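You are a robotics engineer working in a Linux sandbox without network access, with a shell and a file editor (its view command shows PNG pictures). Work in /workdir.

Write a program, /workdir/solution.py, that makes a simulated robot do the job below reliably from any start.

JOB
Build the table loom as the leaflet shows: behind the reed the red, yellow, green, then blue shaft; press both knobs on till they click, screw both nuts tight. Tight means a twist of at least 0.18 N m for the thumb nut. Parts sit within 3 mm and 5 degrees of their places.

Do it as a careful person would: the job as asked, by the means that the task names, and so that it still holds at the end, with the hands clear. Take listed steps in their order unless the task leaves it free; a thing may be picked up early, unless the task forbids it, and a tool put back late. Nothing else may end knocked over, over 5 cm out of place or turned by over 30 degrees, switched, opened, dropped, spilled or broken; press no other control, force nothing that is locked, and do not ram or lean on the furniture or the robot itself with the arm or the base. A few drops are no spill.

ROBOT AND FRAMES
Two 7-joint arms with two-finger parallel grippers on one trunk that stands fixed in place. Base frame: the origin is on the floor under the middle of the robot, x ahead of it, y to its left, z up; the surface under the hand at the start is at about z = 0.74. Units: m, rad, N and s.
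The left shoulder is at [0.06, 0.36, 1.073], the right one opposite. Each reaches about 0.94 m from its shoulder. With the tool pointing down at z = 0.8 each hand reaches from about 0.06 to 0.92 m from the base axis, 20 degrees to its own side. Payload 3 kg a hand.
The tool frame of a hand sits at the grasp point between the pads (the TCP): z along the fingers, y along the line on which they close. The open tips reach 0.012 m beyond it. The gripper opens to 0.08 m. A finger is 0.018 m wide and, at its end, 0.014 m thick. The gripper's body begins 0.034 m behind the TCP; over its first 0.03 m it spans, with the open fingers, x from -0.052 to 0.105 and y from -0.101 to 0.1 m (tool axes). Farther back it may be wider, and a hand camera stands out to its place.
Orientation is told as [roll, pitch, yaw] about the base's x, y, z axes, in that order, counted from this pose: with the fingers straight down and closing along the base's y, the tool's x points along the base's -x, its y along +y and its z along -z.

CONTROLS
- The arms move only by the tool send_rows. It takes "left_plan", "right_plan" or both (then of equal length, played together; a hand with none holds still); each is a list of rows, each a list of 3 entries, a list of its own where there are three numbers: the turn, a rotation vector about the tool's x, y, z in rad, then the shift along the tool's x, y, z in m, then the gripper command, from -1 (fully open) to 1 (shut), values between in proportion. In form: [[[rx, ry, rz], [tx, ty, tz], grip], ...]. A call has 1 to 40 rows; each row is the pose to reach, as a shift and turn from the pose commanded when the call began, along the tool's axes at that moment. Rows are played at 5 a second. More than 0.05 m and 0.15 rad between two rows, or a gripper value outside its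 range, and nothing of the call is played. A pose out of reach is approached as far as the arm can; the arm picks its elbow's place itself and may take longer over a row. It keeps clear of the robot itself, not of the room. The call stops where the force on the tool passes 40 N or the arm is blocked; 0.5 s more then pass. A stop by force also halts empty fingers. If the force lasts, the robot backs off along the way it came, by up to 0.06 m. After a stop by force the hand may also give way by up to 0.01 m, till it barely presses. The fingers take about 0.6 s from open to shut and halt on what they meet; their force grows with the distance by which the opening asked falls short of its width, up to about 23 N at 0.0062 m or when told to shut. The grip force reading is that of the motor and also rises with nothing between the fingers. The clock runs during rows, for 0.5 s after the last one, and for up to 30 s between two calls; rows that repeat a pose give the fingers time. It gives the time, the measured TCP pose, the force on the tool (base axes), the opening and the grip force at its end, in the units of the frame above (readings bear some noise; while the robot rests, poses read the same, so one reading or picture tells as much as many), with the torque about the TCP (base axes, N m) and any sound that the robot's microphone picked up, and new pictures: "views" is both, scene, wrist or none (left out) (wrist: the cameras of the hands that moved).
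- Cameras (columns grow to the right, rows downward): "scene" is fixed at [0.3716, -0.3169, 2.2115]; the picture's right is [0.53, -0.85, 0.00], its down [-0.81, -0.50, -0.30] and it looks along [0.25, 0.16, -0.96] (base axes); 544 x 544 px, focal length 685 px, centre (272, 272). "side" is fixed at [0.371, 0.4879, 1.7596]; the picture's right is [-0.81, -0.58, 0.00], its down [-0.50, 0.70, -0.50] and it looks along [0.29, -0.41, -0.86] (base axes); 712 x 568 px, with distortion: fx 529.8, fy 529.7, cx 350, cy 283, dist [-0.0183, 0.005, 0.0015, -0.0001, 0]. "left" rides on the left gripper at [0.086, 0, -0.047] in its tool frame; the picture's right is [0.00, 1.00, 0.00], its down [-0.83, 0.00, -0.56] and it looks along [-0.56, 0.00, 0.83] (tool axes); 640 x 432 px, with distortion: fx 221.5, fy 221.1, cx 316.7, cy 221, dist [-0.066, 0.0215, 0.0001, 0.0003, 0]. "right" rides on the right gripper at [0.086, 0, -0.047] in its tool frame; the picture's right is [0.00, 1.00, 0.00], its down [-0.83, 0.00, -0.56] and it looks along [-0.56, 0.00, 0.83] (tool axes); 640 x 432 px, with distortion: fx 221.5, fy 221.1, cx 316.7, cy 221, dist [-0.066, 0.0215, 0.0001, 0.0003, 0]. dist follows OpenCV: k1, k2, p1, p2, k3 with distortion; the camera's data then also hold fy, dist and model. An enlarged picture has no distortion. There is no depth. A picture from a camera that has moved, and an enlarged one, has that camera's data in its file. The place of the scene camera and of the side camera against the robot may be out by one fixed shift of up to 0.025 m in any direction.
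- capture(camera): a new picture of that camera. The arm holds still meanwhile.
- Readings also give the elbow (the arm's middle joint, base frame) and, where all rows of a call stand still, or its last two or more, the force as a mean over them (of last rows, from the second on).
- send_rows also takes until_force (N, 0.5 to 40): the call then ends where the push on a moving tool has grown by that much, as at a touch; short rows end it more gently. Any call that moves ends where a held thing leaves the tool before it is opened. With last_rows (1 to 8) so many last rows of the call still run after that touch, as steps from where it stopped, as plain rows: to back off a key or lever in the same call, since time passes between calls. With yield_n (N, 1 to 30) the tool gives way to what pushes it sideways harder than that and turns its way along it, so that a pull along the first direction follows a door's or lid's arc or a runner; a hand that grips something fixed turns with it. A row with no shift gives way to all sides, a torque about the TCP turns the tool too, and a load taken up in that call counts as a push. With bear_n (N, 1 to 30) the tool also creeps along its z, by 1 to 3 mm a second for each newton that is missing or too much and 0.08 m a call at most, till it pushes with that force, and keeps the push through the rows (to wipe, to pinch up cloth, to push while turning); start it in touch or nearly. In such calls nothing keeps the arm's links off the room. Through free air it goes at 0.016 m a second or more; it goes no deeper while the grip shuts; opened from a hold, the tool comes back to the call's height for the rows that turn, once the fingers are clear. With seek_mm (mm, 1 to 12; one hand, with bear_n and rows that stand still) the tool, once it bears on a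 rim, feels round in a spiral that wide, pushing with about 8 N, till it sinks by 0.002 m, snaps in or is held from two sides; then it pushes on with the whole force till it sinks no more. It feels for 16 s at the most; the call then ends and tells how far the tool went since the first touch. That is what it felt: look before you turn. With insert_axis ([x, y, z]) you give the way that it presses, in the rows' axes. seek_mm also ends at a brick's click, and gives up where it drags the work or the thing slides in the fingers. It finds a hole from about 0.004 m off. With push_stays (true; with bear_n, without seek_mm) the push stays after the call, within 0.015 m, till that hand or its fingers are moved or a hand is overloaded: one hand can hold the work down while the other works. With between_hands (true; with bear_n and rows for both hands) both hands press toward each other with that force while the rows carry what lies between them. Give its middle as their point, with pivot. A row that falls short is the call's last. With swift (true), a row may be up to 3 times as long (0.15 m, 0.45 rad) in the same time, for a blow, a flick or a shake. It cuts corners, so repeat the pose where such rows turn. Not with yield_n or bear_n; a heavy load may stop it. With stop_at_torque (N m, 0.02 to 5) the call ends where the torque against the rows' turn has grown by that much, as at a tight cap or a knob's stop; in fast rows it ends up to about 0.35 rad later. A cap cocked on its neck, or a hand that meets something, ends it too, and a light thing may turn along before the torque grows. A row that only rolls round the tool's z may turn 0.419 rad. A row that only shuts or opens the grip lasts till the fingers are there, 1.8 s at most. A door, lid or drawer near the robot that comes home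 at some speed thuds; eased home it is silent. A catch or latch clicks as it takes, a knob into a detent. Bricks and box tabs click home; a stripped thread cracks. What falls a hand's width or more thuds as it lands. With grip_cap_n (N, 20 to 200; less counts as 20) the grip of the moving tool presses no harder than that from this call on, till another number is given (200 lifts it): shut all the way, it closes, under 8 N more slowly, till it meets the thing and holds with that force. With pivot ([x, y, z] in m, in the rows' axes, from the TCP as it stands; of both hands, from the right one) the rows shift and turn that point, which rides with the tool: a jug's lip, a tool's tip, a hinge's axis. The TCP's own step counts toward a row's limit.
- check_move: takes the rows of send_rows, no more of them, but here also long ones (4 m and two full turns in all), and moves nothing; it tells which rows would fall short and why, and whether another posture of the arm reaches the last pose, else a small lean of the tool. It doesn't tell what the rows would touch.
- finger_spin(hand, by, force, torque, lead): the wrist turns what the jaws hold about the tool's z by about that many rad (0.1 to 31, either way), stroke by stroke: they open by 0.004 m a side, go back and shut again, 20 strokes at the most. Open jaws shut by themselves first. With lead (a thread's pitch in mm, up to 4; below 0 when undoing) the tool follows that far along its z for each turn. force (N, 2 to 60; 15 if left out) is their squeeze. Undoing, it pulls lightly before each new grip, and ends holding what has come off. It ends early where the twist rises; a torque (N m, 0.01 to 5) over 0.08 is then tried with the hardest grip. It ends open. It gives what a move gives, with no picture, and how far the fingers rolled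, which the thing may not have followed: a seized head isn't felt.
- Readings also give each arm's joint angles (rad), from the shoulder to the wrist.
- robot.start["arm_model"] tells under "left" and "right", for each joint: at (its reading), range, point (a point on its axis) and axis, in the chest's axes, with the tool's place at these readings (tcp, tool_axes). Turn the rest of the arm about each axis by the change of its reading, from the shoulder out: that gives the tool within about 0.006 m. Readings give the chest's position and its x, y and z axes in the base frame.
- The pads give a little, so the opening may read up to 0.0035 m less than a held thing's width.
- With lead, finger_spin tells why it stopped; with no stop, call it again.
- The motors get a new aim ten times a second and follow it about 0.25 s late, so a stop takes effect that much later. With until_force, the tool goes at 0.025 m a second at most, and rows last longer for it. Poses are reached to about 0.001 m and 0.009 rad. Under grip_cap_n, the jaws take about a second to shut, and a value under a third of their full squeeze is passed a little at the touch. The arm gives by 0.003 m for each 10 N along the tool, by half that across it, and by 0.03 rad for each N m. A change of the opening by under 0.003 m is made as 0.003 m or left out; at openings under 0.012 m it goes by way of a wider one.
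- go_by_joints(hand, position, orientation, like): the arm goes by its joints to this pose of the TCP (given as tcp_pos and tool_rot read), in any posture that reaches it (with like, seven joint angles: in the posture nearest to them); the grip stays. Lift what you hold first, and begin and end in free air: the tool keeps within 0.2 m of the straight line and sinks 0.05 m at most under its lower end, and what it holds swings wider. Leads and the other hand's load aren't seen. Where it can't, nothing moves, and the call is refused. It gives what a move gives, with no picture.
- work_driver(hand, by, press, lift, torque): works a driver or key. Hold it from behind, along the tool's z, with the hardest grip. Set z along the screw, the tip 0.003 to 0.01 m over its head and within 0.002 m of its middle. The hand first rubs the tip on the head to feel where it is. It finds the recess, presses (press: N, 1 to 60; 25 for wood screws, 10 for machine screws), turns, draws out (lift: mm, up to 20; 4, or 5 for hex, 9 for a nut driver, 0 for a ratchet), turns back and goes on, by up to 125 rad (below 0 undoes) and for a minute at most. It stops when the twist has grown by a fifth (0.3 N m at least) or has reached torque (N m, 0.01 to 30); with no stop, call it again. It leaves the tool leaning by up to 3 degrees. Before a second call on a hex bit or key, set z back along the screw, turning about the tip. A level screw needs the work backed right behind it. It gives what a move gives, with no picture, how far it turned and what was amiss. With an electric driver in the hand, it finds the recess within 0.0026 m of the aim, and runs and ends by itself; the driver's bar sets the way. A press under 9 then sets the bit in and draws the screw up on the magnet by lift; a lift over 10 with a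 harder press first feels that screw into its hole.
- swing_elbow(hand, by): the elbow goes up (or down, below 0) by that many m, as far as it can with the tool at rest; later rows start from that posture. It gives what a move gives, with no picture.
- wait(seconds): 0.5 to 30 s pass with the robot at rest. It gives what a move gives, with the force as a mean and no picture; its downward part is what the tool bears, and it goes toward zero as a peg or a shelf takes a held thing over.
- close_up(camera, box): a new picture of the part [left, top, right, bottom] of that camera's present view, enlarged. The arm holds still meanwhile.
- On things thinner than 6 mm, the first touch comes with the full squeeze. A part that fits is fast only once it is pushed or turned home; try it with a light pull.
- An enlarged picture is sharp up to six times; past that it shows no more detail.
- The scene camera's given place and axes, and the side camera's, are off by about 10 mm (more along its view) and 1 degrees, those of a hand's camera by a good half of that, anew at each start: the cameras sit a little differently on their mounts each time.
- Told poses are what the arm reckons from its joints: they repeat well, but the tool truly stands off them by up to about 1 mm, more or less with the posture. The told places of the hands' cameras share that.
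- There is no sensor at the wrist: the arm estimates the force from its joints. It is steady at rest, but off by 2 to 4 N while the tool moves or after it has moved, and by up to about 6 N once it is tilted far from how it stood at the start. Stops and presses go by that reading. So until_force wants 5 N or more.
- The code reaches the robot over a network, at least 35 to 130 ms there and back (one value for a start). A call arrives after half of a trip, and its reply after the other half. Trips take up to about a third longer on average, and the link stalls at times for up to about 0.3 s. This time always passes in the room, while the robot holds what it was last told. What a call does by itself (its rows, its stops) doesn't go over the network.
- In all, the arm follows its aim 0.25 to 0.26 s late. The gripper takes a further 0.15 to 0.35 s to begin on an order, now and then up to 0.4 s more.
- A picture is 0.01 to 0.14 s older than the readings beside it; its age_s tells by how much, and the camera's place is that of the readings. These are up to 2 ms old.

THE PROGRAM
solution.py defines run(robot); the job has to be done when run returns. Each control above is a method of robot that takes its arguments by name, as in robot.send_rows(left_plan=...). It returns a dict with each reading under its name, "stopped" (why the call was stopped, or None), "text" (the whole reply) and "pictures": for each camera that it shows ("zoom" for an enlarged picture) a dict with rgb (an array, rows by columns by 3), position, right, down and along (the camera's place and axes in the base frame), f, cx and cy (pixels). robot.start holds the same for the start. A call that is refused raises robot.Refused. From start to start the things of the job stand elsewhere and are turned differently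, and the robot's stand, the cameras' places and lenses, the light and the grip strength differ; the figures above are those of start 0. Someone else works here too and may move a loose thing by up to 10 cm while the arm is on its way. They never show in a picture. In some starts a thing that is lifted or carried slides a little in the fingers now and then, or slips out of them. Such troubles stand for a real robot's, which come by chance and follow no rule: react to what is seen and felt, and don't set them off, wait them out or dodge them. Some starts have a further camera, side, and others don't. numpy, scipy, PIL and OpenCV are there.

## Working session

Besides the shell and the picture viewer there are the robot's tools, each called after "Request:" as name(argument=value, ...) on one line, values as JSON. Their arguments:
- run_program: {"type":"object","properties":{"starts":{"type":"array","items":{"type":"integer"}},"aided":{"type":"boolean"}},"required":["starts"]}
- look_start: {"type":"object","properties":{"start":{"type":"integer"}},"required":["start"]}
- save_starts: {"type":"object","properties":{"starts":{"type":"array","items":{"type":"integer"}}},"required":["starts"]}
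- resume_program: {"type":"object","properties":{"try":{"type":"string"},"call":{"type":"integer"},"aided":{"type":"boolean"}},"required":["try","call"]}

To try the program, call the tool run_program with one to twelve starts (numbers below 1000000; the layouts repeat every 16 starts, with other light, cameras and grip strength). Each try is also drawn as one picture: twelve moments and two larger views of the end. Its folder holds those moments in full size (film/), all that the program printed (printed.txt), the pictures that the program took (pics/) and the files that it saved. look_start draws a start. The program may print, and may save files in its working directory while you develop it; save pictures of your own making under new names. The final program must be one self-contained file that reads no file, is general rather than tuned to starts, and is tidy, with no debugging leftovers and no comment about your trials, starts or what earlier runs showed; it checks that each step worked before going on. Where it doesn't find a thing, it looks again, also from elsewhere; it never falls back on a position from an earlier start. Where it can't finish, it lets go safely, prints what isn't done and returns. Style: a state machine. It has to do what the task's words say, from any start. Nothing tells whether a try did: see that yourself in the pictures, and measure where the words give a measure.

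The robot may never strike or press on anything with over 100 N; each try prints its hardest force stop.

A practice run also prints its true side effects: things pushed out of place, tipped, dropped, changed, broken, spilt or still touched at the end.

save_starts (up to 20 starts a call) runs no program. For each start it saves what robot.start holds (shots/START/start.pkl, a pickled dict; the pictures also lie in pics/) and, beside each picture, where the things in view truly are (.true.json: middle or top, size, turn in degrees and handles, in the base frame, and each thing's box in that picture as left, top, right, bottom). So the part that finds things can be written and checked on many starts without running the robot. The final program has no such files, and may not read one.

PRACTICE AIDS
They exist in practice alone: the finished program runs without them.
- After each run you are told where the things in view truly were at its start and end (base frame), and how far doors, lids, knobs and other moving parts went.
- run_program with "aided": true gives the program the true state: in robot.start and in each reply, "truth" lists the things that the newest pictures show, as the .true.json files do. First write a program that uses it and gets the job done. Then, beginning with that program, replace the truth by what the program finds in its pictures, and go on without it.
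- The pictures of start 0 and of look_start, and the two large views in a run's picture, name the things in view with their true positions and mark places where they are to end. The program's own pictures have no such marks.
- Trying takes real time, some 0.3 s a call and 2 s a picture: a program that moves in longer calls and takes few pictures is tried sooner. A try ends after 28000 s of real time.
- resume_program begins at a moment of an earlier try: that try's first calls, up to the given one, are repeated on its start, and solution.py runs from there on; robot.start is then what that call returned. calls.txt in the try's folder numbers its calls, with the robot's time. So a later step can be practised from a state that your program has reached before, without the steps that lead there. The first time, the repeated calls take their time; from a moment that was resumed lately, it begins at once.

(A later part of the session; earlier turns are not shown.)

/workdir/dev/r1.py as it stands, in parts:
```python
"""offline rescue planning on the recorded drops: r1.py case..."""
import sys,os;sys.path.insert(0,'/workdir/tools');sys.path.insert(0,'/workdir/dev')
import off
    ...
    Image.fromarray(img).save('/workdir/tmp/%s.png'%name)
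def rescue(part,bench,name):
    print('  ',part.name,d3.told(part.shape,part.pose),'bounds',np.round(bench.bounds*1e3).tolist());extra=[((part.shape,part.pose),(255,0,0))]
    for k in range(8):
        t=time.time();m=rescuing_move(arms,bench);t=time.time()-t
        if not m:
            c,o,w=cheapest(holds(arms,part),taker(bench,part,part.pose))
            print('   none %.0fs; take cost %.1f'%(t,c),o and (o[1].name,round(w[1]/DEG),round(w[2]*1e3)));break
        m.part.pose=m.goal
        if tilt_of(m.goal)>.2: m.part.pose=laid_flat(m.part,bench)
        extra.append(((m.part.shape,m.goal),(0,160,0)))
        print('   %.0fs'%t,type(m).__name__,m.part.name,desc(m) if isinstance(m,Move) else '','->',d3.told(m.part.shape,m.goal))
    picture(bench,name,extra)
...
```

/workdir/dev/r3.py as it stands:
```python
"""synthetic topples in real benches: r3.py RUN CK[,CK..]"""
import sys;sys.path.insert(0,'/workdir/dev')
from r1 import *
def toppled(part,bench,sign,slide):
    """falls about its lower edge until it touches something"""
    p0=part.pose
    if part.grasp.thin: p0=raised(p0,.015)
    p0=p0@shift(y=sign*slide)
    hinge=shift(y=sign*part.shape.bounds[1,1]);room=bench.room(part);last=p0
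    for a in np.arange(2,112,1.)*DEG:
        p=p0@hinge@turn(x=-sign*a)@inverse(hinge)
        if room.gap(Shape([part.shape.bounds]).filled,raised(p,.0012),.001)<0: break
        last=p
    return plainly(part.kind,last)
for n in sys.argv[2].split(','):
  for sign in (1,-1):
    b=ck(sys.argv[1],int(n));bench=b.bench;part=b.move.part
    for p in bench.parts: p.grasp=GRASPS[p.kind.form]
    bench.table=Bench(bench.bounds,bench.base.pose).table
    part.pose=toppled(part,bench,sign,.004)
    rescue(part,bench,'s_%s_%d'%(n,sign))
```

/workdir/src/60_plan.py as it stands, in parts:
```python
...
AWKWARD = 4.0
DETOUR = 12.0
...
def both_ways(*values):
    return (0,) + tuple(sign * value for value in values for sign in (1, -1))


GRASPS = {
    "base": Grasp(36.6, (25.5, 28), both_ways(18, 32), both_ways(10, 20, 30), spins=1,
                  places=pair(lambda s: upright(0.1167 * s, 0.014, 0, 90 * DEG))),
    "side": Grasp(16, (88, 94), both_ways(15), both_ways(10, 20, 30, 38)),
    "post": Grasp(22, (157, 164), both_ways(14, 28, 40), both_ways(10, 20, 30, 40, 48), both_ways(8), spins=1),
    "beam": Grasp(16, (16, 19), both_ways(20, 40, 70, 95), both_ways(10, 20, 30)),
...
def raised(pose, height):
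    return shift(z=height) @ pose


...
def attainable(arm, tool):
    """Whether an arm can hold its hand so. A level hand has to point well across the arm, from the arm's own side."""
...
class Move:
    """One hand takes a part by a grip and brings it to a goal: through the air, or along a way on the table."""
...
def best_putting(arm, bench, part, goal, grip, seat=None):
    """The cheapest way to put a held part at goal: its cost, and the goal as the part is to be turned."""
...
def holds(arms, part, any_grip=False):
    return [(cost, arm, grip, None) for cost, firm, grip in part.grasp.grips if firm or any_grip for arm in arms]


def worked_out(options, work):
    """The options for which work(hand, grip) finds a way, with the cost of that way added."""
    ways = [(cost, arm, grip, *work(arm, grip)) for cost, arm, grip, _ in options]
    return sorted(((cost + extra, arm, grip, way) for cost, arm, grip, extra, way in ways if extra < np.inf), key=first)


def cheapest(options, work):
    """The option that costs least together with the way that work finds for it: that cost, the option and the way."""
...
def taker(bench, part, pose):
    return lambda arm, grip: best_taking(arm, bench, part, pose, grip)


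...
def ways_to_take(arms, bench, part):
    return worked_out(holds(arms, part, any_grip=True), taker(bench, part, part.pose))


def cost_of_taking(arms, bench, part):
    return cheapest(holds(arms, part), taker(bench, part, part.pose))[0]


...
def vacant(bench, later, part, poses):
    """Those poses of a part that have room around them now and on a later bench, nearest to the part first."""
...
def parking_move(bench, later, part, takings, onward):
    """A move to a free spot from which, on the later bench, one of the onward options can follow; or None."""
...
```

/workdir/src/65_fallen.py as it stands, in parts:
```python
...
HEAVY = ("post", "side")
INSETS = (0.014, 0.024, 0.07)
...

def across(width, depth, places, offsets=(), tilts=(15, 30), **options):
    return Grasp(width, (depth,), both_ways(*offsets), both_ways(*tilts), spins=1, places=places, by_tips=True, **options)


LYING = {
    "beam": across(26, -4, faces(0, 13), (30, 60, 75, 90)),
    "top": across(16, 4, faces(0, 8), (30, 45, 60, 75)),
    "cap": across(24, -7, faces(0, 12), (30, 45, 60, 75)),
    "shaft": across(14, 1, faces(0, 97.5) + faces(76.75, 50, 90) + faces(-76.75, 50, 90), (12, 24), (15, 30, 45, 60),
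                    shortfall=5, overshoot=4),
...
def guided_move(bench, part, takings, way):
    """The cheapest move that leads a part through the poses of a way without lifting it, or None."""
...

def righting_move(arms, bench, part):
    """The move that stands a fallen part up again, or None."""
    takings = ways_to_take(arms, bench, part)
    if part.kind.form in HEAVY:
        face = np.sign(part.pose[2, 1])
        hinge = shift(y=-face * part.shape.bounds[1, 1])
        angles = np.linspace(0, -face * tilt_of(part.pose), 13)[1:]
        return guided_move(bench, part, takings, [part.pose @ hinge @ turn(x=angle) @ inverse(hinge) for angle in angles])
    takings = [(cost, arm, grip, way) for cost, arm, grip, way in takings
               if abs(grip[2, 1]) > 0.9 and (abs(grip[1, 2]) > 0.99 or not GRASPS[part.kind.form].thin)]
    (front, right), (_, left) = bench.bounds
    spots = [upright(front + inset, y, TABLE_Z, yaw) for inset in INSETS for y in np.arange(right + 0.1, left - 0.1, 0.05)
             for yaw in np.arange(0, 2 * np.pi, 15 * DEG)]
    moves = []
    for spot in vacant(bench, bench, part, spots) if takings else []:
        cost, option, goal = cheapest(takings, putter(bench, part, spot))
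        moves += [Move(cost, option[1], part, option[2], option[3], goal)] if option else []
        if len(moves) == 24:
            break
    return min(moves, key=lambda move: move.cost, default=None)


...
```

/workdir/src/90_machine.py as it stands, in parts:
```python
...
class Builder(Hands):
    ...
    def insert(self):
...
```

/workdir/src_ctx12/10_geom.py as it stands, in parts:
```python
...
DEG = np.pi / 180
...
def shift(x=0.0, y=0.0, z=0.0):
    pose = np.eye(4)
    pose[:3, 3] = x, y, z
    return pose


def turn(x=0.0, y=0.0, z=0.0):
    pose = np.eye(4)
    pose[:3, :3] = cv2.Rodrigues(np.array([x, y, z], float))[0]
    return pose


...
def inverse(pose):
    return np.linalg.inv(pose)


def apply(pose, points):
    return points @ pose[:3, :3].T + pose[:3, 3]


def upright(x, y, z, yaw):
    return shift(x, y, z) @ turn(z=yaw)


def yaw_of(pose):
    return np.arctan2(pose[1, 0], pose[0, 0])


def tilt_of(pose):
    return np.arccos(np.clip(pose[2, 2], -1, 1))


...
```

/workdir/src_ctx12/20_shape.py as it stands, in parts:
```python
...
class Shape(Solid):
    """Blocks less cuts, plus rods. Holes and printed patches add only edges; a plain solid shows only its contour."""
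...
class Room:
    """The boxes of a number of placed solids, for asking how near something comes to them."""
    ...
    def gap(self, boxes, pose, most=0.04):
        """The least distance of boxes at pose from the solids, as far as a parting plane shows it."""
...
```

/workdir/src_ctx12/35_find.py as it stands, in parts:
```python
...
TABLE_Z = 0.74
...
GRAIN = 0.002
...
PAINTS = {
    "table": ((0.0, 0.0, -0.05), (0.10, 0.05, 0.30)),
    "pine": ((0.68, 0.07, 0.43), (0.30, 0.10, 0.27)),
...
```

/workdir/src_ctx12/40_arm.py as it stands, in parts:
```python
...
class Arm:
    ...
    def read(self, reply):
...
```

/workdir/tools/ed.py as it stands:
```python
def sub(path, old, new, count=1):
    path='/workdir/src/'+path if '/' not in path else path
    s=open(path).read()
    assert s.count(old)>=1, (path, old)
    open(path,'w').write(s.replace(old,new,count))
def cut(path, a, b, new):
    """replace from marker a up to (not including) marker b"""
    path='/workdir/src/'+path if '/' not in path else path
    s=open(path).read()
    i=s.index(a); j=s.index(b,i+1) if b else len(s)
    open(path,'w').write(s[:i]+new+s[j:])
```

```bash
cd /workdir && python - <<'EOF'
import sys;sys.path.insert(0,'/workdir/tools')
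from ed import *
sub('35_find.py','"table": ((0.0, 0.0, -0.05), (0.10, 0.05, 0.30))','"table": ((0.0, 0.0, 0.07), (0.10, 0.05, 0.38))')
f='65_fallen.py'
sub(f,'offsets=(), tilts=(15, 30), **options','offsets=(), tilts=(15, 30, 45), **options')
cut(f,'def righting_move',None,'''class Righting:
    """Works out how a fallen part can be stood up again."""

    def __init__(self, arms, bench, part):
        self.arms, self.bench, self.part, self.known = arms, bench, part, {}
        (front, right), (_, left) = bench.bounds
        spots = [upright(front + inset, y, TABLE_Z, yaw) for inset in INSETS for y in np.arange(right + 0.1, left - 0.1, 0.05)
                 for yaw in np.arange(0, 2 * np.pi, 15 * DEG)]
        self.spots = list(vacant(bench, bench, part, spots))
        self.holds = [hold for hold in holds(arms, part, any_grip=True) if part.kind.form in HEAVY
                      or abs(hold[2][2, 1]) > 0.9 and (abs(hold[2][1, 2]) > 0.99 or not GRASPS[part.kind.form].thin)]

    def standing(self, arm, grip):
        """The cheapest way for a level hand to stand the part at the table's edge: its cost, and the spot."""
        key = arm.name, grip.tobytes()
        if key not in self.known:
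            ways = (best_putting(arm, self.bench, self.part, spot, grip) for spot in self.spots if attainable(arm, spot @ grip))
            ways = ((cost - 50 * (spot[0, 3] - self.bench.bounds[0, 0] - max(INSETS)), spot) for cost, spot in ways if cost < np.inf)
            self.known[key] = min(itertools.islice(ways, 30), key=first, default=(np.inf, None))
        return self.known[key]

    def move(self, pose):
        """The move that stands the part up from a pose, or None."""
        bench, part = self.bench, self.part
        takings = worked_out(self.holds, taker(bench, part, pose))
        if part.kind.form in HEAVY:
            face = np.sign(pose[2, 1])
            hinge = shift(y=-face * part.shape.bounds[1, 1])
            angles = np.linspace(0, -face * tilt_of(pose), 13)[1:]
            return guided_move(bench, part, takings, [pose @ hinge @ turn(x=angle) @ inverse(hinge) for angle in angles])
        cost, option, spot = cheapest(takings, self.standing)
        return option and Move(cost, option[1], part, option[2], option[3], spot)


def laid_flat(bench, part, pose):
    """How a part will lie that is let go at a pose: on the stand under its middle, or on the table."""
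    middle, height = apply(pose, part.shape.middle), TABLE_Z
    for shape, at in bench.stands:
        if np.all(np.abs(apply(inverse(at), middle)[:2]) < shape.bounds[1, :2]):
            height = max(height, at[2, 3] + shape.bounds[1, 2])
    flat = upright(*middle[:2], height + part.shape.bounds[1, 1], yaw_of(pose))
    return flat @ turn(x=np.sign(pose[2, 1]) * np.pi / 2) @ shift(*-part.shape.middle)


def dragging_move(arms, bench, part, righting):
    """The shortest move that slides a fallen part to where it can be stood up, else one towards a shoulder; or None."""
    def remoteness(pose):
        return min(np.linalg.norm(apply(pose, 1.5 * part.shape.middle) - arm.shoulder) for arm in arms)

    pose, takings, room = part.pose, ways_to_take(arms, bench, part), bench.room(part)
    centre, best = shift(*apply(pose, part.shape.middle)), (remoteness(pose) - 0.03 + (abs(pose[2, 1]) < 0.9), None)
    slides = itertools.product((0.05, 0.1, 0.15, 0.2), np.arange(8) * np.pi / 4, np.array(both_ways(40, 80)) * DEG)
    for length, heading, yaw in sorted(slides, key=lambda slide: slide[0] + 0.1 * abs(slide[2])):
        step = length * turn(z=yaw_of(pose) + heading)[:3, 0]
        way = [centre @ upright(*share * step, share * yaw) @ inverse(centre) @ pose for share in np.arange(1, 9) / 8]
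        flat = laid_flat(bench, part, way[-1])
        corners = apply(flat, part.shape.corners)[:, :2]
        clear = room.gap(part.shape.bounds[None], raised(flat, 0.003), 0.001) > 0
        move = clear and np.all(corners.clip(*bench.bounds) == corners) and guided_move(bench, part, takings, way)
        if move:
            onward = righting.move(flat)
            if onward and onward.cost < DETOUR + AWKWARD:
                return move
            best = min(best, (remoteness(flat), move), key=first)
    return best[1]


def freeing_move(arms, bench, part):
    """A move that parks a loose part which stands close to a fallen one, or None."""
    later, halo = copy.copy(bench), Shape([part.shape.bounds + [[-0.06], [0.06]]])
    later.stands = bench.stands + [(halo, part.pose)]
    for other in bench.parts[1:]:
        if other is not part and not other.seat and Room([(halo, part.pose)]).gap(other.shape.filled, other.pose) < -0.03:
            move = parking_move(bench, later, other, ways_to_take(arms, bench, other), holds(arms, other))
            if move:
                return move
    return None


def rescuing_move(arms, bench):
    """The next move for a part that has fallen over so that no hand can take it by its top, or None."""
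    for part in bench.parts:
        part.grasp = GRASPS[part.kind.form]
    for part in bench.parts:
        form = part.kind.form
        if form in LYING and tilt_of(part.pose) > 10 * DEG and cost_of_taking(arms, bench, part) > DETOUR:
            part.grasp = LYING[form]
            righting = Righting(arms, bench, part)
            move = righting.move(part.pose) or dragging_move(arms, bench, part, righting) or freeing_move(arms, bench, part)
            if move:
                return move
            part.grasp = GRASPS[form]
    return None

''')
s=open('/workdir/dev/r1.py').read().replace("laid_flat(m.part,bench)","laid_flat(bench,m.part,m.goal)").replace("def rescue(part,bench,name):\n","def rescue(part,bench,name):\n    bench.free[:int(.4/GRAIN)]=True\n")
open('/workdir/dev/r1.py','w').write(s)
EOF
export OMP_NUM_THREADS=1; (timeout 570 python -u dev/r3.py 046_start1010 104,112,120,128,179 > tmp/ra.txt 2>&1 &) ; timeout 570 python -u dev/r3.py 046_start1010 65,73,94,187 > tmp/rb.txt 2>&1; timeout 100 python -u dev/r1.py 041:11 041:16 043_start1006:833 >> tmp/rb.txt 2>&1; cat tmp/ra.txt tmp/rb.txt | sed 's/bounds.*//'
```

```text
   red shaft 0.817 -0.439 0.810 yaw   90 up -0.00 -0.33  0.95 
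   none 0s; take cost 1.4 ('right', 4, 26)
   red shaft 0.860 -0.439 0.810 yaw   90 up -0.00  0.33  0.95 
   1s Move red shaft R6.4 drawn at [-76.8  15.8  76.1] z [ 0. -7. -7.] open 32 -> 0.860 -0.239 0.810 yaw   90 up -0.00  0.33  0.95
   none 0s; take cost inf None
   yellow shaft 0.696 -0.443 0.760 yaw   90 up  0.00 -1.00  0.00 
   1s Move yellow shaft R5.0 carried at [  0.  -13.   97.5] z [ 0. 10. -0.] open 32 -> 0.540 -0.732 0.792 yaw  -90 up  0.00  0.00  1.00
   none 0s; take cost 0.3 ('right', 0, 24)
   yellow shaft 0.777 -0.442 0.811 yaw   90 up -0.00  0.33  0.95 
   none 0s; take cost 2.5 ('right', -8, 27)
   green shaft 0.840 -0.439 0.800 yaw   90 up -0.00 -0.68  0.73 
   1s Move green shaft R6.4 drawn at [ 76.8 -14.8  55.9] z [-0.  5. -9.] open 32 -> 0.840 -0.639 0.800 yaw   90 up -0.00 -0.68  0.73
   1s Move green shaft R6.1 carried at [ 24.  -13.   97.5] z [ 0. 10. -0.] open 32 -> 0.540 -0.732 0.792 yaw  -90 up  0.00  0.00  1.00
   none 0s; take cost 0.3 ('right', 0, 24)
   green shaft 0.899 -0.439 0.811 yaw   90 up -0.00  0.28  0.96 
   1s Move green shaft R6.6 drawn at [76.8 15.8 76.1] z [ 0. -7. -7.] open 32 -> 0.864 -0.404 0.811 yaw   90 up -0.00  0.28  0.96
   1s Move reed R9.5 carried at [-18.   0. 139.] z [  0.   0. -10.] open 34 -> 0.772 -0.622 0.807 yaw    0 up  0.00  0.00  1.00
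   2s Move blue shaft R3.7 carried at [-12.   0. 104.] z [  2.   0. -10.] open 24 -> 0.681 -0.682 0.792 yaw    0 up  0.00  0.00  1.00
   1s Move green shaft R1.2 drawn at [-76.8  14.9  31.6] z [ -0. -10.   3.] open 32 -> 0.764 -0.404 0.763 yaw   90 up  0.00  1.00  0.00
   1s Move green shaft R5.9 carried at [ 0.  13.  97.5] z [  0. -10.  -0.] open 32 -> 0.540 -0.732 0.792 yaw   90 up  0.00  0.00  1.00
   none 0s; take cost 0.3 ('right', 0, 24)
   blue shaft 0.738 -0.439 0.767 yaw   90 up  0.00 -1.00  0.00 
   1s Move blue shaft R5.0 carried at [  0.  -13.   97.5] z [ 0. 10. -0.] open 32 -> 0.540 -0.732 0.792 yaw  -90 up  0.00  0.00  1.00
   none 0s; take cost 0.3 ('right', 0, 24)
   blue shaft 0.857 -0.439 0.763 yaw   90 up  0.00  1.00  0.00 
   1s Move blue shaft R1.2 drawn at [-76.8  14.9  31.6] z [ -0. -10.   3.] open 32 -> 0.757 -0.439 0.763 yaw   90 up  0.00  1.00  0.00
   1s Move blue shaft R5.9 carried at [ 0.  13.  97.5] z [  0. -10.  -0.] open 32 -> 0.540 -0.732 0.792 yaw   90 up  0.00  0.00  1.00
   none 0s; take cost 0.3 ('right', 0, 24)
   reed 0.846 -0.438 0.764 yaw   90 up  0.00 -1.00  0.00 
   0s Move reed R2.8 carried at [  0. -13. 127.] z [ 0. 10. -0.] open 32 -> 0.586 -0.682 0.807 yaw  -45 up  0.00  0.00  1.00
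   none 0s; take cost 0.4 ('right', 0, 26)
   reed 0.997 -0.439 0.760 yaw   90 up  0.00  1.00 -0.07 
   none 0s; take cost inf None
   beam 0.776 0.123 0.753 yaw    1 up -0.00 -0.82  0.57 
   4s Move castle top L2.4 carried at [ 0.  0. 17.] z [  0.   0. -10.] open 51 -> 0.760 0.308 0.748 yaw    0 up  0.00  0.00  1.00
   none 1s; take cost inf None
   beam 0.777 0.080 0.747 yaw    1 up  0.00  1.00  0.00 
   3s Move beam L6.4 carried at [-75.   8.  13.] z [  0. -10.  -0.] open 38 -> 0.540 0.268 0.753 yaw   30 up  0.00  0.00  1.00
   none 0s; take cost 0.5 ('left', 0, 34)
   beam 0.792 0.058 0.747 yaw    6 up  0.00 -1.00  0.00 
   1s Move beam L12.1 carried at [ 76.8 -10.9  13. ] z [ 5.  9. -0.] open 44 -> 0.530 0.418 0.753 yaw -120 up  0.00  0.00  1.00
   none 0s; take cost 0.5 ('left', 0, 34)
   beam 0.798 0.009 0.747 yaw    6 up  0.00  1.00  0.00 
   none 0s; take cost inf None
   post 0.863 -0.542 0.837 yaw   12 up -0.00 -0.21  0.98 
   none 0s; take cost 1.4 ('right', 0, 40)
   post 0.890 -0.675 0.750 yaw   12 up  0.00  1.00  0.00 
   none 0s; take cost inf None
   reed cap 0.799 0.177 0.750 yaw    1 up  0.00 -1.00  0.00 
   8s Move reed cap L6.2 carried at [-75.  -5.  12.] z [ 0. 10. -0.] open 42 -> 0.540 0.418 0.752 yaw  -45 up  0.00  0.00  1.00
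   none 0s; take cost 0.1 ('left', 0, 40)
   reed cap 0.799 0.123 0.750 yaw    1 up  0.00  1.00  0.00 
   6s Move reed cap L6.2 carried at [-75.   5.  12.] z [  0. -10.  -0.] open 42 -> 0.540 0.368 0.752 yaw   45 up  0.00  0.00  1.00
   none 0s; take cost 0.1 ('left', 0, 40)
041:11
   post 0.719 -0.710 0.749 yaw  -46 up -0.00  1.00 -0.00 
   1s Move post R0.6 drawn at [  0.   5. 183.] z [  0. -10.  -0.] open 24 -> 0.650 -0.638 0.749 yaw  -86 up -0.00  1.00 -0.00
   2s Move post R0.7 drawn at [  0.   5. 183.] z [  0. -10.  -0.] open 24 -> 0.612 -0.605 0.751 yaw -166 up  0.00  1.00  0.00
   none 7s; take cost inf None
041:16
   reed cap 0.788 0.216 0.750 yaw   -6 up  0.00 -1.00  0.02 
   3s Move beam L3.1 carried at [ 0.  0. 19.] z [  2.   0. -10.] open 23 -> 0.806 0.404 0.753 yaw    0 up  0.00  0.00  1.00
   none 1s; take cost inf None
043_start1006:833
   reed 0.905 -0.339 0.760 yaw  -90 up -0.00 -1.00  0.01 
   1s Move reed R8.4 drawn at [ 79.4 -15.9  84.3] z [0. 9. 5.] open 32 -> 0.805 -0.339 0.760 yaw  -50 up -0.00 -1.00  0.01
   0s Move reed R3.8 carried at [-12. -13. 127.] z [ 0. 10. -0.] open 26 -> 0.586 -0.624 0.807 yaw -150 up  0.00  0.00  1.00
   none 0s; take cost 0.4 ('right', 0, 26)
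```

```bash
cd /workdir; ls; wc -l src/*.py; ls runs | tail -20
```

```text
dev
log.txt
pics
runs
shots
solution.py
src
src_ctx10
src_ctx12
src_ctx6
src_ctx9
start0
tmp
tools
    87 src/10_geom.py
   190 src/20_shape.py
    47 src/25_parts.py
   214 src/30_view.py
   239 src/35_find.py
   206 src/40_arm.py
   144 src/50_bench.py
   175 src/55_trace.py
   372 src/60_plan.py
   135 src/65_fallen.py
   304 src/70_hands.py
   444 src/90_machine.py
  2557 total
040_start1004
041_start1005
042_start1005
043_start1006
043_start1007
044_start1008
044_start1009
044_start1010
044_start1011
045_start1008
045_start1010
046_start1010
046_start1011
046_start1012
046_start1013
047_start1
048_start1
049_start1
049_start2
049_start3
```

```bash
cd /workdir; cat src/90_machine.py
```

```text
# ---------------------------------------------------------------- the state machine

NUDGES = MM * np.array([(0, 0)] + sorted(itertools.product(both_ways(0.9, 1.8, 2.7, 3.6), both_ways(0.9, 1.8)),
                                         key=lambda nudge: np.hypot(nudge[0], 1.7 * nudge[1]))[:19])
MOST_RETRIES, MOST_REPEATS, MOST_SETBACKS, MOST_MOVES = 2, 6, 40, 90
TOUCH, SINKING_FORCE = 6, 11
THREAD_PITCH = 0.001
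FEWEST_TURNS, MOST_TURNS = 4, 16
TIGHT, TIGHTER = 0.22, 0.3


class Builder(Hands):
    """Each state is a method that does one step, checks it and returns the name of the next state.

    A step that fails raises Setback, which leads to the state recover.
    """

    def __init__(self, robot):
        super().__init__(robot)
        self.steps = leaflet()
        self.move, self.moves = None, 0
        self.setbacks, self.doubts = [], []

    def run(self, state="survey"):
        while state != "done":
            try:
                state = getattr(self, state)()
            except (Setback, self.robot.Refused) as trouble:
                print("Setback:", trouble)
                self.setbacks.append(str(trouble))
                hopeless = self.setbacks.count(str(trouble)) > MOST_REPEATS or len(self.setbacks) > MOST_SETBACKS
                state = "give_up" if hopeless else "recover"

    @property
    def aside(self):
        """How far to shift the points of view, so that a second look differs from the first."""
        return (0, 0.08, -0.08)[len(self.setbacks) % 3]

    def open_seats(self):
        return [[seat for seat in step if not seat.part] for step in self.steps if not all(seat.part for seat in step)]

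    def at_hand(self):
        """Whether a part for the next step of the leaflet is known, if a step is left."""
        return all(any(self.bench.loose(seat.kind) for seat in step) for step in self.open_seats()[:1])

    def let_go(self, arm, opening):
        arm.load = None
        arm.jaws(opening)
        arm.go(arm.drawn_in(backed(arm.pose, BACK_OFF)), step=0.015)

    def set_down(self, arm, goal):
        if arm.load.grasp in GRASPS.values():
            self.feel(arm, hanging=True)
        tool = goal @ inverse(arm.held)
        arm.go(raised(tool, 0.012), step=0.01)
        arm.close_in(raised(tool, -0.004), TOUCH)
        note("down", inverse(goal) @ arm.pose @ arm.held, arm.force)
        arm.load.pose = goal

    # ---- finding things

    def survey(self):
        bounds, base = self.find_table(self.aside)
        if base is None:
            raise Setback("the base is not in sight")
        for arm in self.arms[::-1]:
            base = self.calibrate(arm, base)
        views = self.sweep(bounds)
        bounds[0, 0] = table_bounds(views)[0, 0]
        self.bench = Bench(bounds, base)
        self.take_stock(views)
        if self.bench.lacking():
            self.take_stock(views + self.sweep(bounds, 0.08))
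        return "choose"

    def take_stock(self, views):
        bench = self.bench
        for name in bench.lacking():
            self.spot(views, name)
        bench.free = bare(views, bench.bounds, TABLE_Z) | bench.cells([[solid] for solid in bench.solids()], 0.025)
        note("stock", bench.lacking(), views[:9], bench.solids())

    def search(self):
        bench, part = self.bench, self.lost
        if part is bench.base:
            y = part.pose[1, 3] + self.aside
            found = self.find_base([self.look_from_above(y), self.look_from_front(y)])
        elif part:
            found = self.find_part(part, self.aside / 3)
        else:
            self.take_stock(self.sweep(bench.bounds, self.aside))
            found = self.at_hand()
        if not found:
            raise Setback(f"no {part.name if part else self.open_seats()[0][0].kind} is in sight")
        self.lost = None
        return "choose"

    def choose(self):
        bench, steps = self.bench, self.open_seats()
        self.move, self.moves = None, self.moves + 1
        if self.moves > MOST_MOVES:
            return "give_up"
        if self.lost or not self.at_hand():
            return "search"
        if not steps:
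            return "inspect"
        drawn = bench.workplace() is None
        self.move = (rescuing_move(self.arms, bench) or clearing_move(self.arms, bench, steps)
                     or (fitting_move(self.arms, bench, steps[0]) if drawn else drawing_move(self.arms, bench)))
        if not self.move:
            self.lost = next(part for seat in steps[0] for part in bench.loose(seat.kind)) if drawn else bench.base
            raise Setback(f"no hand can bring the {self.lost.name} to its place")
        return "sight"

    # ---- fetching a part

    def sight(self):
        move, bench = self.move, self.bench
        arm, part = move.arm, move.part
        arm.opening = move.opening
        self.travel(arm, viewpoint(arm, bench.room(), part, move.tool()))
        views = self.study(arm, part.shape, part.pose)
        if tilt_of(part.pose) < 2 * DEG:
            pose, merit = locate(views, part.kind, part.pose, bench.solids(part))
        else:
            pose, merit = settle_anyhow(views, part.shape, part.pose, bench.solids(part), 0.003)
            pose = plainly(part.kind, pose)
        note("sight", merit, inverse(part.pose) @ pose, views, [(part.shape, pose)])
        missing = f"the {part.name} is not where it was"
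        if merit < SURE / (1 + (self.setbacks[-1:] == [missing])):
            self.lost = part
            raise Setback(missing)
        part.pose = move.origin = pose
        return "take"

    def take(self):
        move = self.move
        arm, part, tool = move.arm, move.part, move.tool()
        self.lost = part
        arm.go(backed(tool, 0.028), step=0.02)
        if all(arm.close_in(tool) and apart(arm.pose, tool)[0] > part.grasp.shortfall for _ in range(2)):
            raise Setback(f"the fingers met something on their way to the {part.name}")
        if part.grasp.overshoot:
            arm.close_in(backed(tool, -part.grasp.overshoot), TOUCH)
        arm.jaws(SHUT)
        note("take", arm.width * 1e3, inverse(tool) @ arm.pose, arm.force)
        if not -0.003 < arm.width - part.grasp.width < 0.003 + 0.01 * abs(move.lean):
            arm.jaws(move.opening)
            raise Setback(f"the {part.name} is not between the fingers")
        slid = twist(untwist(inverse(tool) @ arm.pose) * (1, 0, 1, 0, 1, 0))
        self.lost, arm.load, arm.held = None, part, inverse(move.grip @ slid)
        return "draw" if move.way else "carry"

    def draw(self):
        move = self.move
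        arm, part = move.arm, move.part
        arm.held = inverse(arm.pose) @ part.pose
        stopped = arm.go(*(pose @ inverse(arm.held) for pose in move.way), step=0.008, until_force=25)
        note("draw", arm.width * 1e3, stopped, arm.force)
        part.pose, self.lost = arm.pose @ arm.held, part
        self.let_go(arm, move.opening)
        if stopped:
            raise Setback(f"the {part.name} has met something")
        return "search"

    def carry(self):
        move = self.move
        arm, part = move.arm, move.part
        arm.go(raised(arm.pose, LIFT), step=0.008)
        way = (move.seat.depth if move.seat else 0) + 0.012
        self.travel(arm, move.goal @ shift(z=way) @ move.grip)
        note("carry", arm.width * 1e3)
        return "park" if not move.seat else "brace" if part.name == "knob" else "aim"

    def park(self):
        move = self.move
        self.set_down(move.arm, move.goal)
        self.let_go(move.arm, move.opening)
        return "choose"

    # ---- setting a part into its seat

    def aim(self):
        move, bench = self.move, self.bench
        arm, part, seat = move.arm, move.part, move.seat
        mouth, views = move.goal @ shift(z=seat.depth), []
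        ends = part.shape.bounds[:, 0].clip(-0.11, 0.11) * (not part.kind.round)
        over, *aside = vantages(arm, bench.room(part), mouth)
        if not part.kind.round:
            self.post_watcher(arm, move.goal, [move.goal @ inverse(arm.held), over, *aside])
        arm.go(over, step=0.025)
        if self.feel(arm, hanging=True) < SURE:
            raise Setback(f"the {part.name} hangs askew in the fingers")
        for tool in aside or [over]:
            arm.go(tool, step=0.025)
            views.append(arm.look(apply(bench.base.pose @ shift(z=0.05), 2 * bench.base.shape.corners)))
            views += [arm.look(apply(mouth, around((x, 0, 0), 0.035))) for x in np.unique(ends)]
        self.gauge(views, seat)
        note("aim", views, [(p.shape, p.pose) for p in bench.parts if p.place is not None])
        move.goal = bench.actual(seat, move.place)
        note("goal", inverse(bench.base.pose @ move.place) @ move.goal)
        arm.go(over, move.goal @ shift(z=seat.depth + 0.02) @ inverse(arm.held), step=0.025)
        self.feel(arm, hanging=True)
        return "insert"

    def height(self):
        """How far the load still is from its place, along the axis of its seat."""
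        arm = self.move.arm
        return (inverse(self.move.goal) @ arm.pose @ arm.held)[2, 3]

    def poise(self):
        """Holds the load just outside its seat; each further attempt tries another spot nearby."""
        move = self.move
        arm = move.arm
        if move.attempts == len(NUDGES):
            move.retries = MOST_RETRIES
            raise Setback(f"the {move.seat.name} does not go in")
        goal = move.goal @ shift(*NUDGES[move.attempts])
        move.attempts += 1
        if arm.go(goal @ shift(z=move.seat.depth + 0.003) @ inverse(arm.held), step=0.005, until_force=18):
            raise Setback(f"something is in the way of the {move.seat.name}")
        arm.centre(arm.held[:3, 3], goal)
        note("over", inverse(move.goal) @ arm.pose @ arm.held)

    def sway(self):
        """Rocks the load on its way into a pocket of the base, so that an end that catches slips off the rim."""
        move = self.move
        beats = np.arange(1, 25)
        ways = np.c_[2 * np.sin(beats * np.pi / 4), 0.9 * np.sin(beats * np.pi / 3), np.linspace(-1, -5, len(beats))] * MM
        ways[:, 2] += move.seat.depth - self.height()
        move.arm.play([shift(*move.goal[:3, :3] @ way) @ move.arm.aim for way in ways], until_force=SINKING_FORCE)

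    def withdraw(self):
        move = self.move
        move.arm.go(shift(*move.goal[:3, 2] * (move.seat.depth + 0.004 - self.height())) @ move.arm.pose, step=0.005)

    def sink(self, level):
        """Lowers the load along the seat's axis to a level above its place. Tells whether both of its ends follow."""
        move = self.move
        arm, part = move.arm, move.part
        arm.close_in(shift(*move.goal[:3, 2] * (level - 0.0005 - self.height())) @ arm.aim, SINKING_FORCE)
        self.feel(arm)
        ends = apply(inverse(move.goal) @ part.pose, part.shape.bounds * (1, 0, 0))[:, 2]
        note("sink", inverse(move.goal) @ part.pose, ends * 1e3, arm.force)
        return ends.max() - level < 0.0033 and np.ptp(ends) < 0.004

    def insert(self):
        move = self.move
        seat = move.seat
        self.poise()
        if move.attempts > 1 and not seat.hosts:
            self.sway()
        started = max(seat.depth - 0.006, seat.drop)
        if not self.sink(started) or (started > seat.drop + 0.001 and not self.sink(seat.drop)):
            self.withdraw()
            if move.attempts % 4 == 1:
                return "aim"
            self.feel(move.arm, hanging=True)
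            return "insert"
        return "screw" if move.part.name == "nut" else "release"

    # ---- screwing a nut on

    def spin(self, angle, torque):
        """Turns the nut and centres the fingers on it again. Tells whether its twist has reached the torque."""
        move = self.move
        arm = move.arm
        rolled, stopped = arm.spin(angle, THREAD_PITCH, torque)
        move.turns += rolled / (2 * np.pi)
        note("spin", rolled, stopped, inverse(move.goal) @ arm.pose @ arm.held, arm.width * 1e3)
        way = max(0, move.seat.drop - move.turns * THREAD_PITCH)
        arm.go(shift(*apply(move.goal, move.grip[:3, 3] + way * UP) - arm.point) @ arm.pose, step=0.005)
        return stopped

    def screw(self):
        move = self.move
        move.arm.load = None
        if move.turns > MOST_TURNS:
            self.doubts.append(f"the {move.seat.name} may not be tight")
            return "release"
        return "tighten" if self.spin(4 * np.pi, TIGHT) else "screw"

    def tighten(self):
        move = self.move
        self.spin(1.5, TIGHTER)
        if not self.spin(1.5, TIGHT):
            return "screw"
        move.proven = move.turns > FEWEST_TURNS
        return "release"

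    # ---- pressing a knob on

    def brace(self):
        move, bench = self.move, self.bench
        helper, (roller,) = move.arm.other, bench.hosts(move.seat)
        helper.opening = SHUT
        outward = -bench.base.pose[:3, 0]
        self.cross(helper, raised(shift(*0.012 * outward) @ backing_tool(helper, bench, roller), 0.08))
        views = [helper.look(apply(bench.base.pose, 2 * bench.base.shape.corners)),
                 helper.look(apply(roller.pose, roller.shape.corners))]
        self.gauge(views, move.seat)
        note("brace", views, [(p.shape, p.pose) for p in bench.parts if p.place is not None])
        tool = backing_tool(helper, bench, roller)
        helper.go(shift(*0.008 * outward) @ tool, step=0.02)
        helper.close_in(tool, TOUCH)
        note("braced", inverse(tool) @ helper.pose, helper.force)
        return "align"

    def align(self):
        move, bench = self.move, self.bench
        arm, seat = move.arm, move.seat
        goal = bench.actual(seat, move.place)
        eye = (inverse(arm.held) @ arm.lens)[:2, 3]
        aside = -unit(eye) * max(np.linalg.norm(eye), 0.025)
        arm.go(goal @ shift(*aside, seat.depth + 0.01) @ inverse(arm.held), step=0.012)
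        self.feel(arm)
        views = [arm.look(apply(goal, around((0, 0, 0.01), 0.016)))]
        stub, merit = settle(views, STUB, goal, np.array([0.004, 0.004, 0.001, 0, 0, 0]))
        note("stub", merit, inverse(goal) @ stub, views, [(STUB, stub)])
        move.goal = stub if merit > SURE else goal
        return "press"

    def press(self):
        move = self.move
        arm, seat, inward = move.arm, move.seat, -move.goal[:3, 2]
        helper = arm.other
        self.poise()
        arm.told = ""
        arm.close_in(shift(*inward * (seat.depth + 0.001)) @ arm.aim, TOUCH)
        force = 0
        for _ in range(24):
            if "snap" in arm.told or force > (34 if self.height() < 0.011 else 9):
                break
            force = self.squeeze(arm, 0.0015 * inward)
            note("push", inverse(move.goal) @ arm.pose @ arm.held, force, (arm.point - helper.point) @ inward * 1e3)
        if "snap" not in arm.told:
            self.squeeze(arm, -0.0003 * max(force, 1) * inward)
            self.withdraw()
            return "align"
        arm.load, move.proven = None, True
        move.fill()
        self.squeeze(arm, -0.0003 * max(force, 1) * inward)
        arm.jaws(0.042)
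        helper.go(shift(*inward * 0.012) @ helper.pose, step=0.01)
        self.send_home(helper)
        return "release"

    # ---- checking the work

    def release(self):
        move = self.move
        move.fill()
        self.let_go(move.arm, max(move.arm.width, move.part.grasp.width + 2 * FINGER_ROOM[-1]))
        return "choose" if move.proven else "check"

    def check(self):
        arm, part = self.move.arm, self.move.part
        if not self.examine(self.study(arm, part.shape, part.pose) + self.watch(arm.other, part), part)[1]:
            return "recheck"
        part.pose = self.bench.actual(part.seat, part.place)
        return "choose"

    def recheck(self):
        part = self.move.part
        views = self.look_over(part)
        self.gauge(views, part.seat)
        pose, home = self.examine(views, part)
        if not home:
            name, part.seat.part, part.seat, part.place = part.seat.name, None, None, None
            part.pose, self.lost = (part.pose, part) if pose is None else (pose, None)
            raise Setback(f"the {name} does not sit in its place")
        part.pose = self.bench.actual(part.seat, part.place)
        return "choose"

    def inspect(self):
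        bench = self.bench
        views = self.look_over(bench.base)
        self.gauge(views, self.steps[0][0])
        for part in bench.parts:
            if part.kind.form in ("beam", "top", "cap") and not self.examine(views, part)[1]:
                self.doubts.append(f"the {part.seat.name} looks out of its place")
        for arm in self.arms:
            self.send_home(arm)
        print("All steps of the leaflet are done" + "".join(", but " + doubt for doubt in self.doubts) + ".")
        return "done"

    # ---- after a setback

    def put_down(self, arm):
        """Sets a load down where it can be taken again."""
        move, part = self.move, arm.load
        if move.way:
            part.pose, self.lost = arm.pose @ arm.held, part
        else:
            goal = resting_place(arm, self.bench, move.origin @ move.spin)
            self.travel(arm, raised(goal @ inverse(arm.held), 0.03))
            self.set_down(arm, goal)
            part.pose = goal @ inverse(move.spin)
        self.let_go(arm, move.opening)

    def clear_hands(self):
        """Empties both hands and takes them away from the work. Tells whether a lost load may lie in its seat."""
        move, landed = self.move, False
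        for arm in sorted(self.arms, key=lambda arm: arm.load is not None):
            if arm.bereft:
                part, arm.load = arm.load, None
                part.pose = arm.pose @ arm.held
                landed = move.seat and part.name != "knob" and np.linalg.norm((part.pose - move.goal)[:2, 3]) < 0.02
                self.lost = None if landed else part
            elif arm.load:
                self.put_down(arm)
            if arm.point[2] < 1.0:
                arm.go(arm.drawn_in(backed(arm.pose, 0.04)), step=0.01)
            self.send_home(arm)
        return landed

    def recover(self):
        move = self.move
        if move and move.turns and not move.proven and move.retries < MOST_RETRIES:
            move.retries += 1
            return "screw"
        if move and move.seat and move.arm.load and not move.arm.bereft:
            off = (inverse(move.goal) @ move.arm.pose @ move.arm.held)[:3, 3]
            if np.hypot(*off[:2]) < 0.01 and off[2] < move.seat.depth:
                self.withdraw()
            if move.retries < MOST_RETRIES and not self.lost:
                move.retries, move.attempts = move.retries + 1, 0
                return "carry"
        if self.clear_hands():
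            self.move.fill()
            return "recheck"
        return "choose" if self.bench else "survey"

    def give_up(self):
        try:
            self.clear_hands()
        except (Setback, self.robot.Refused) as trouble:
            print("The hands are not clear:", trouble)
        print("Not done:", ", ".join(seat.name for step in self.open_seats() for seat in step) or "the last look")
        return "done"


def run(robot):
    Builder(robot).run()
```

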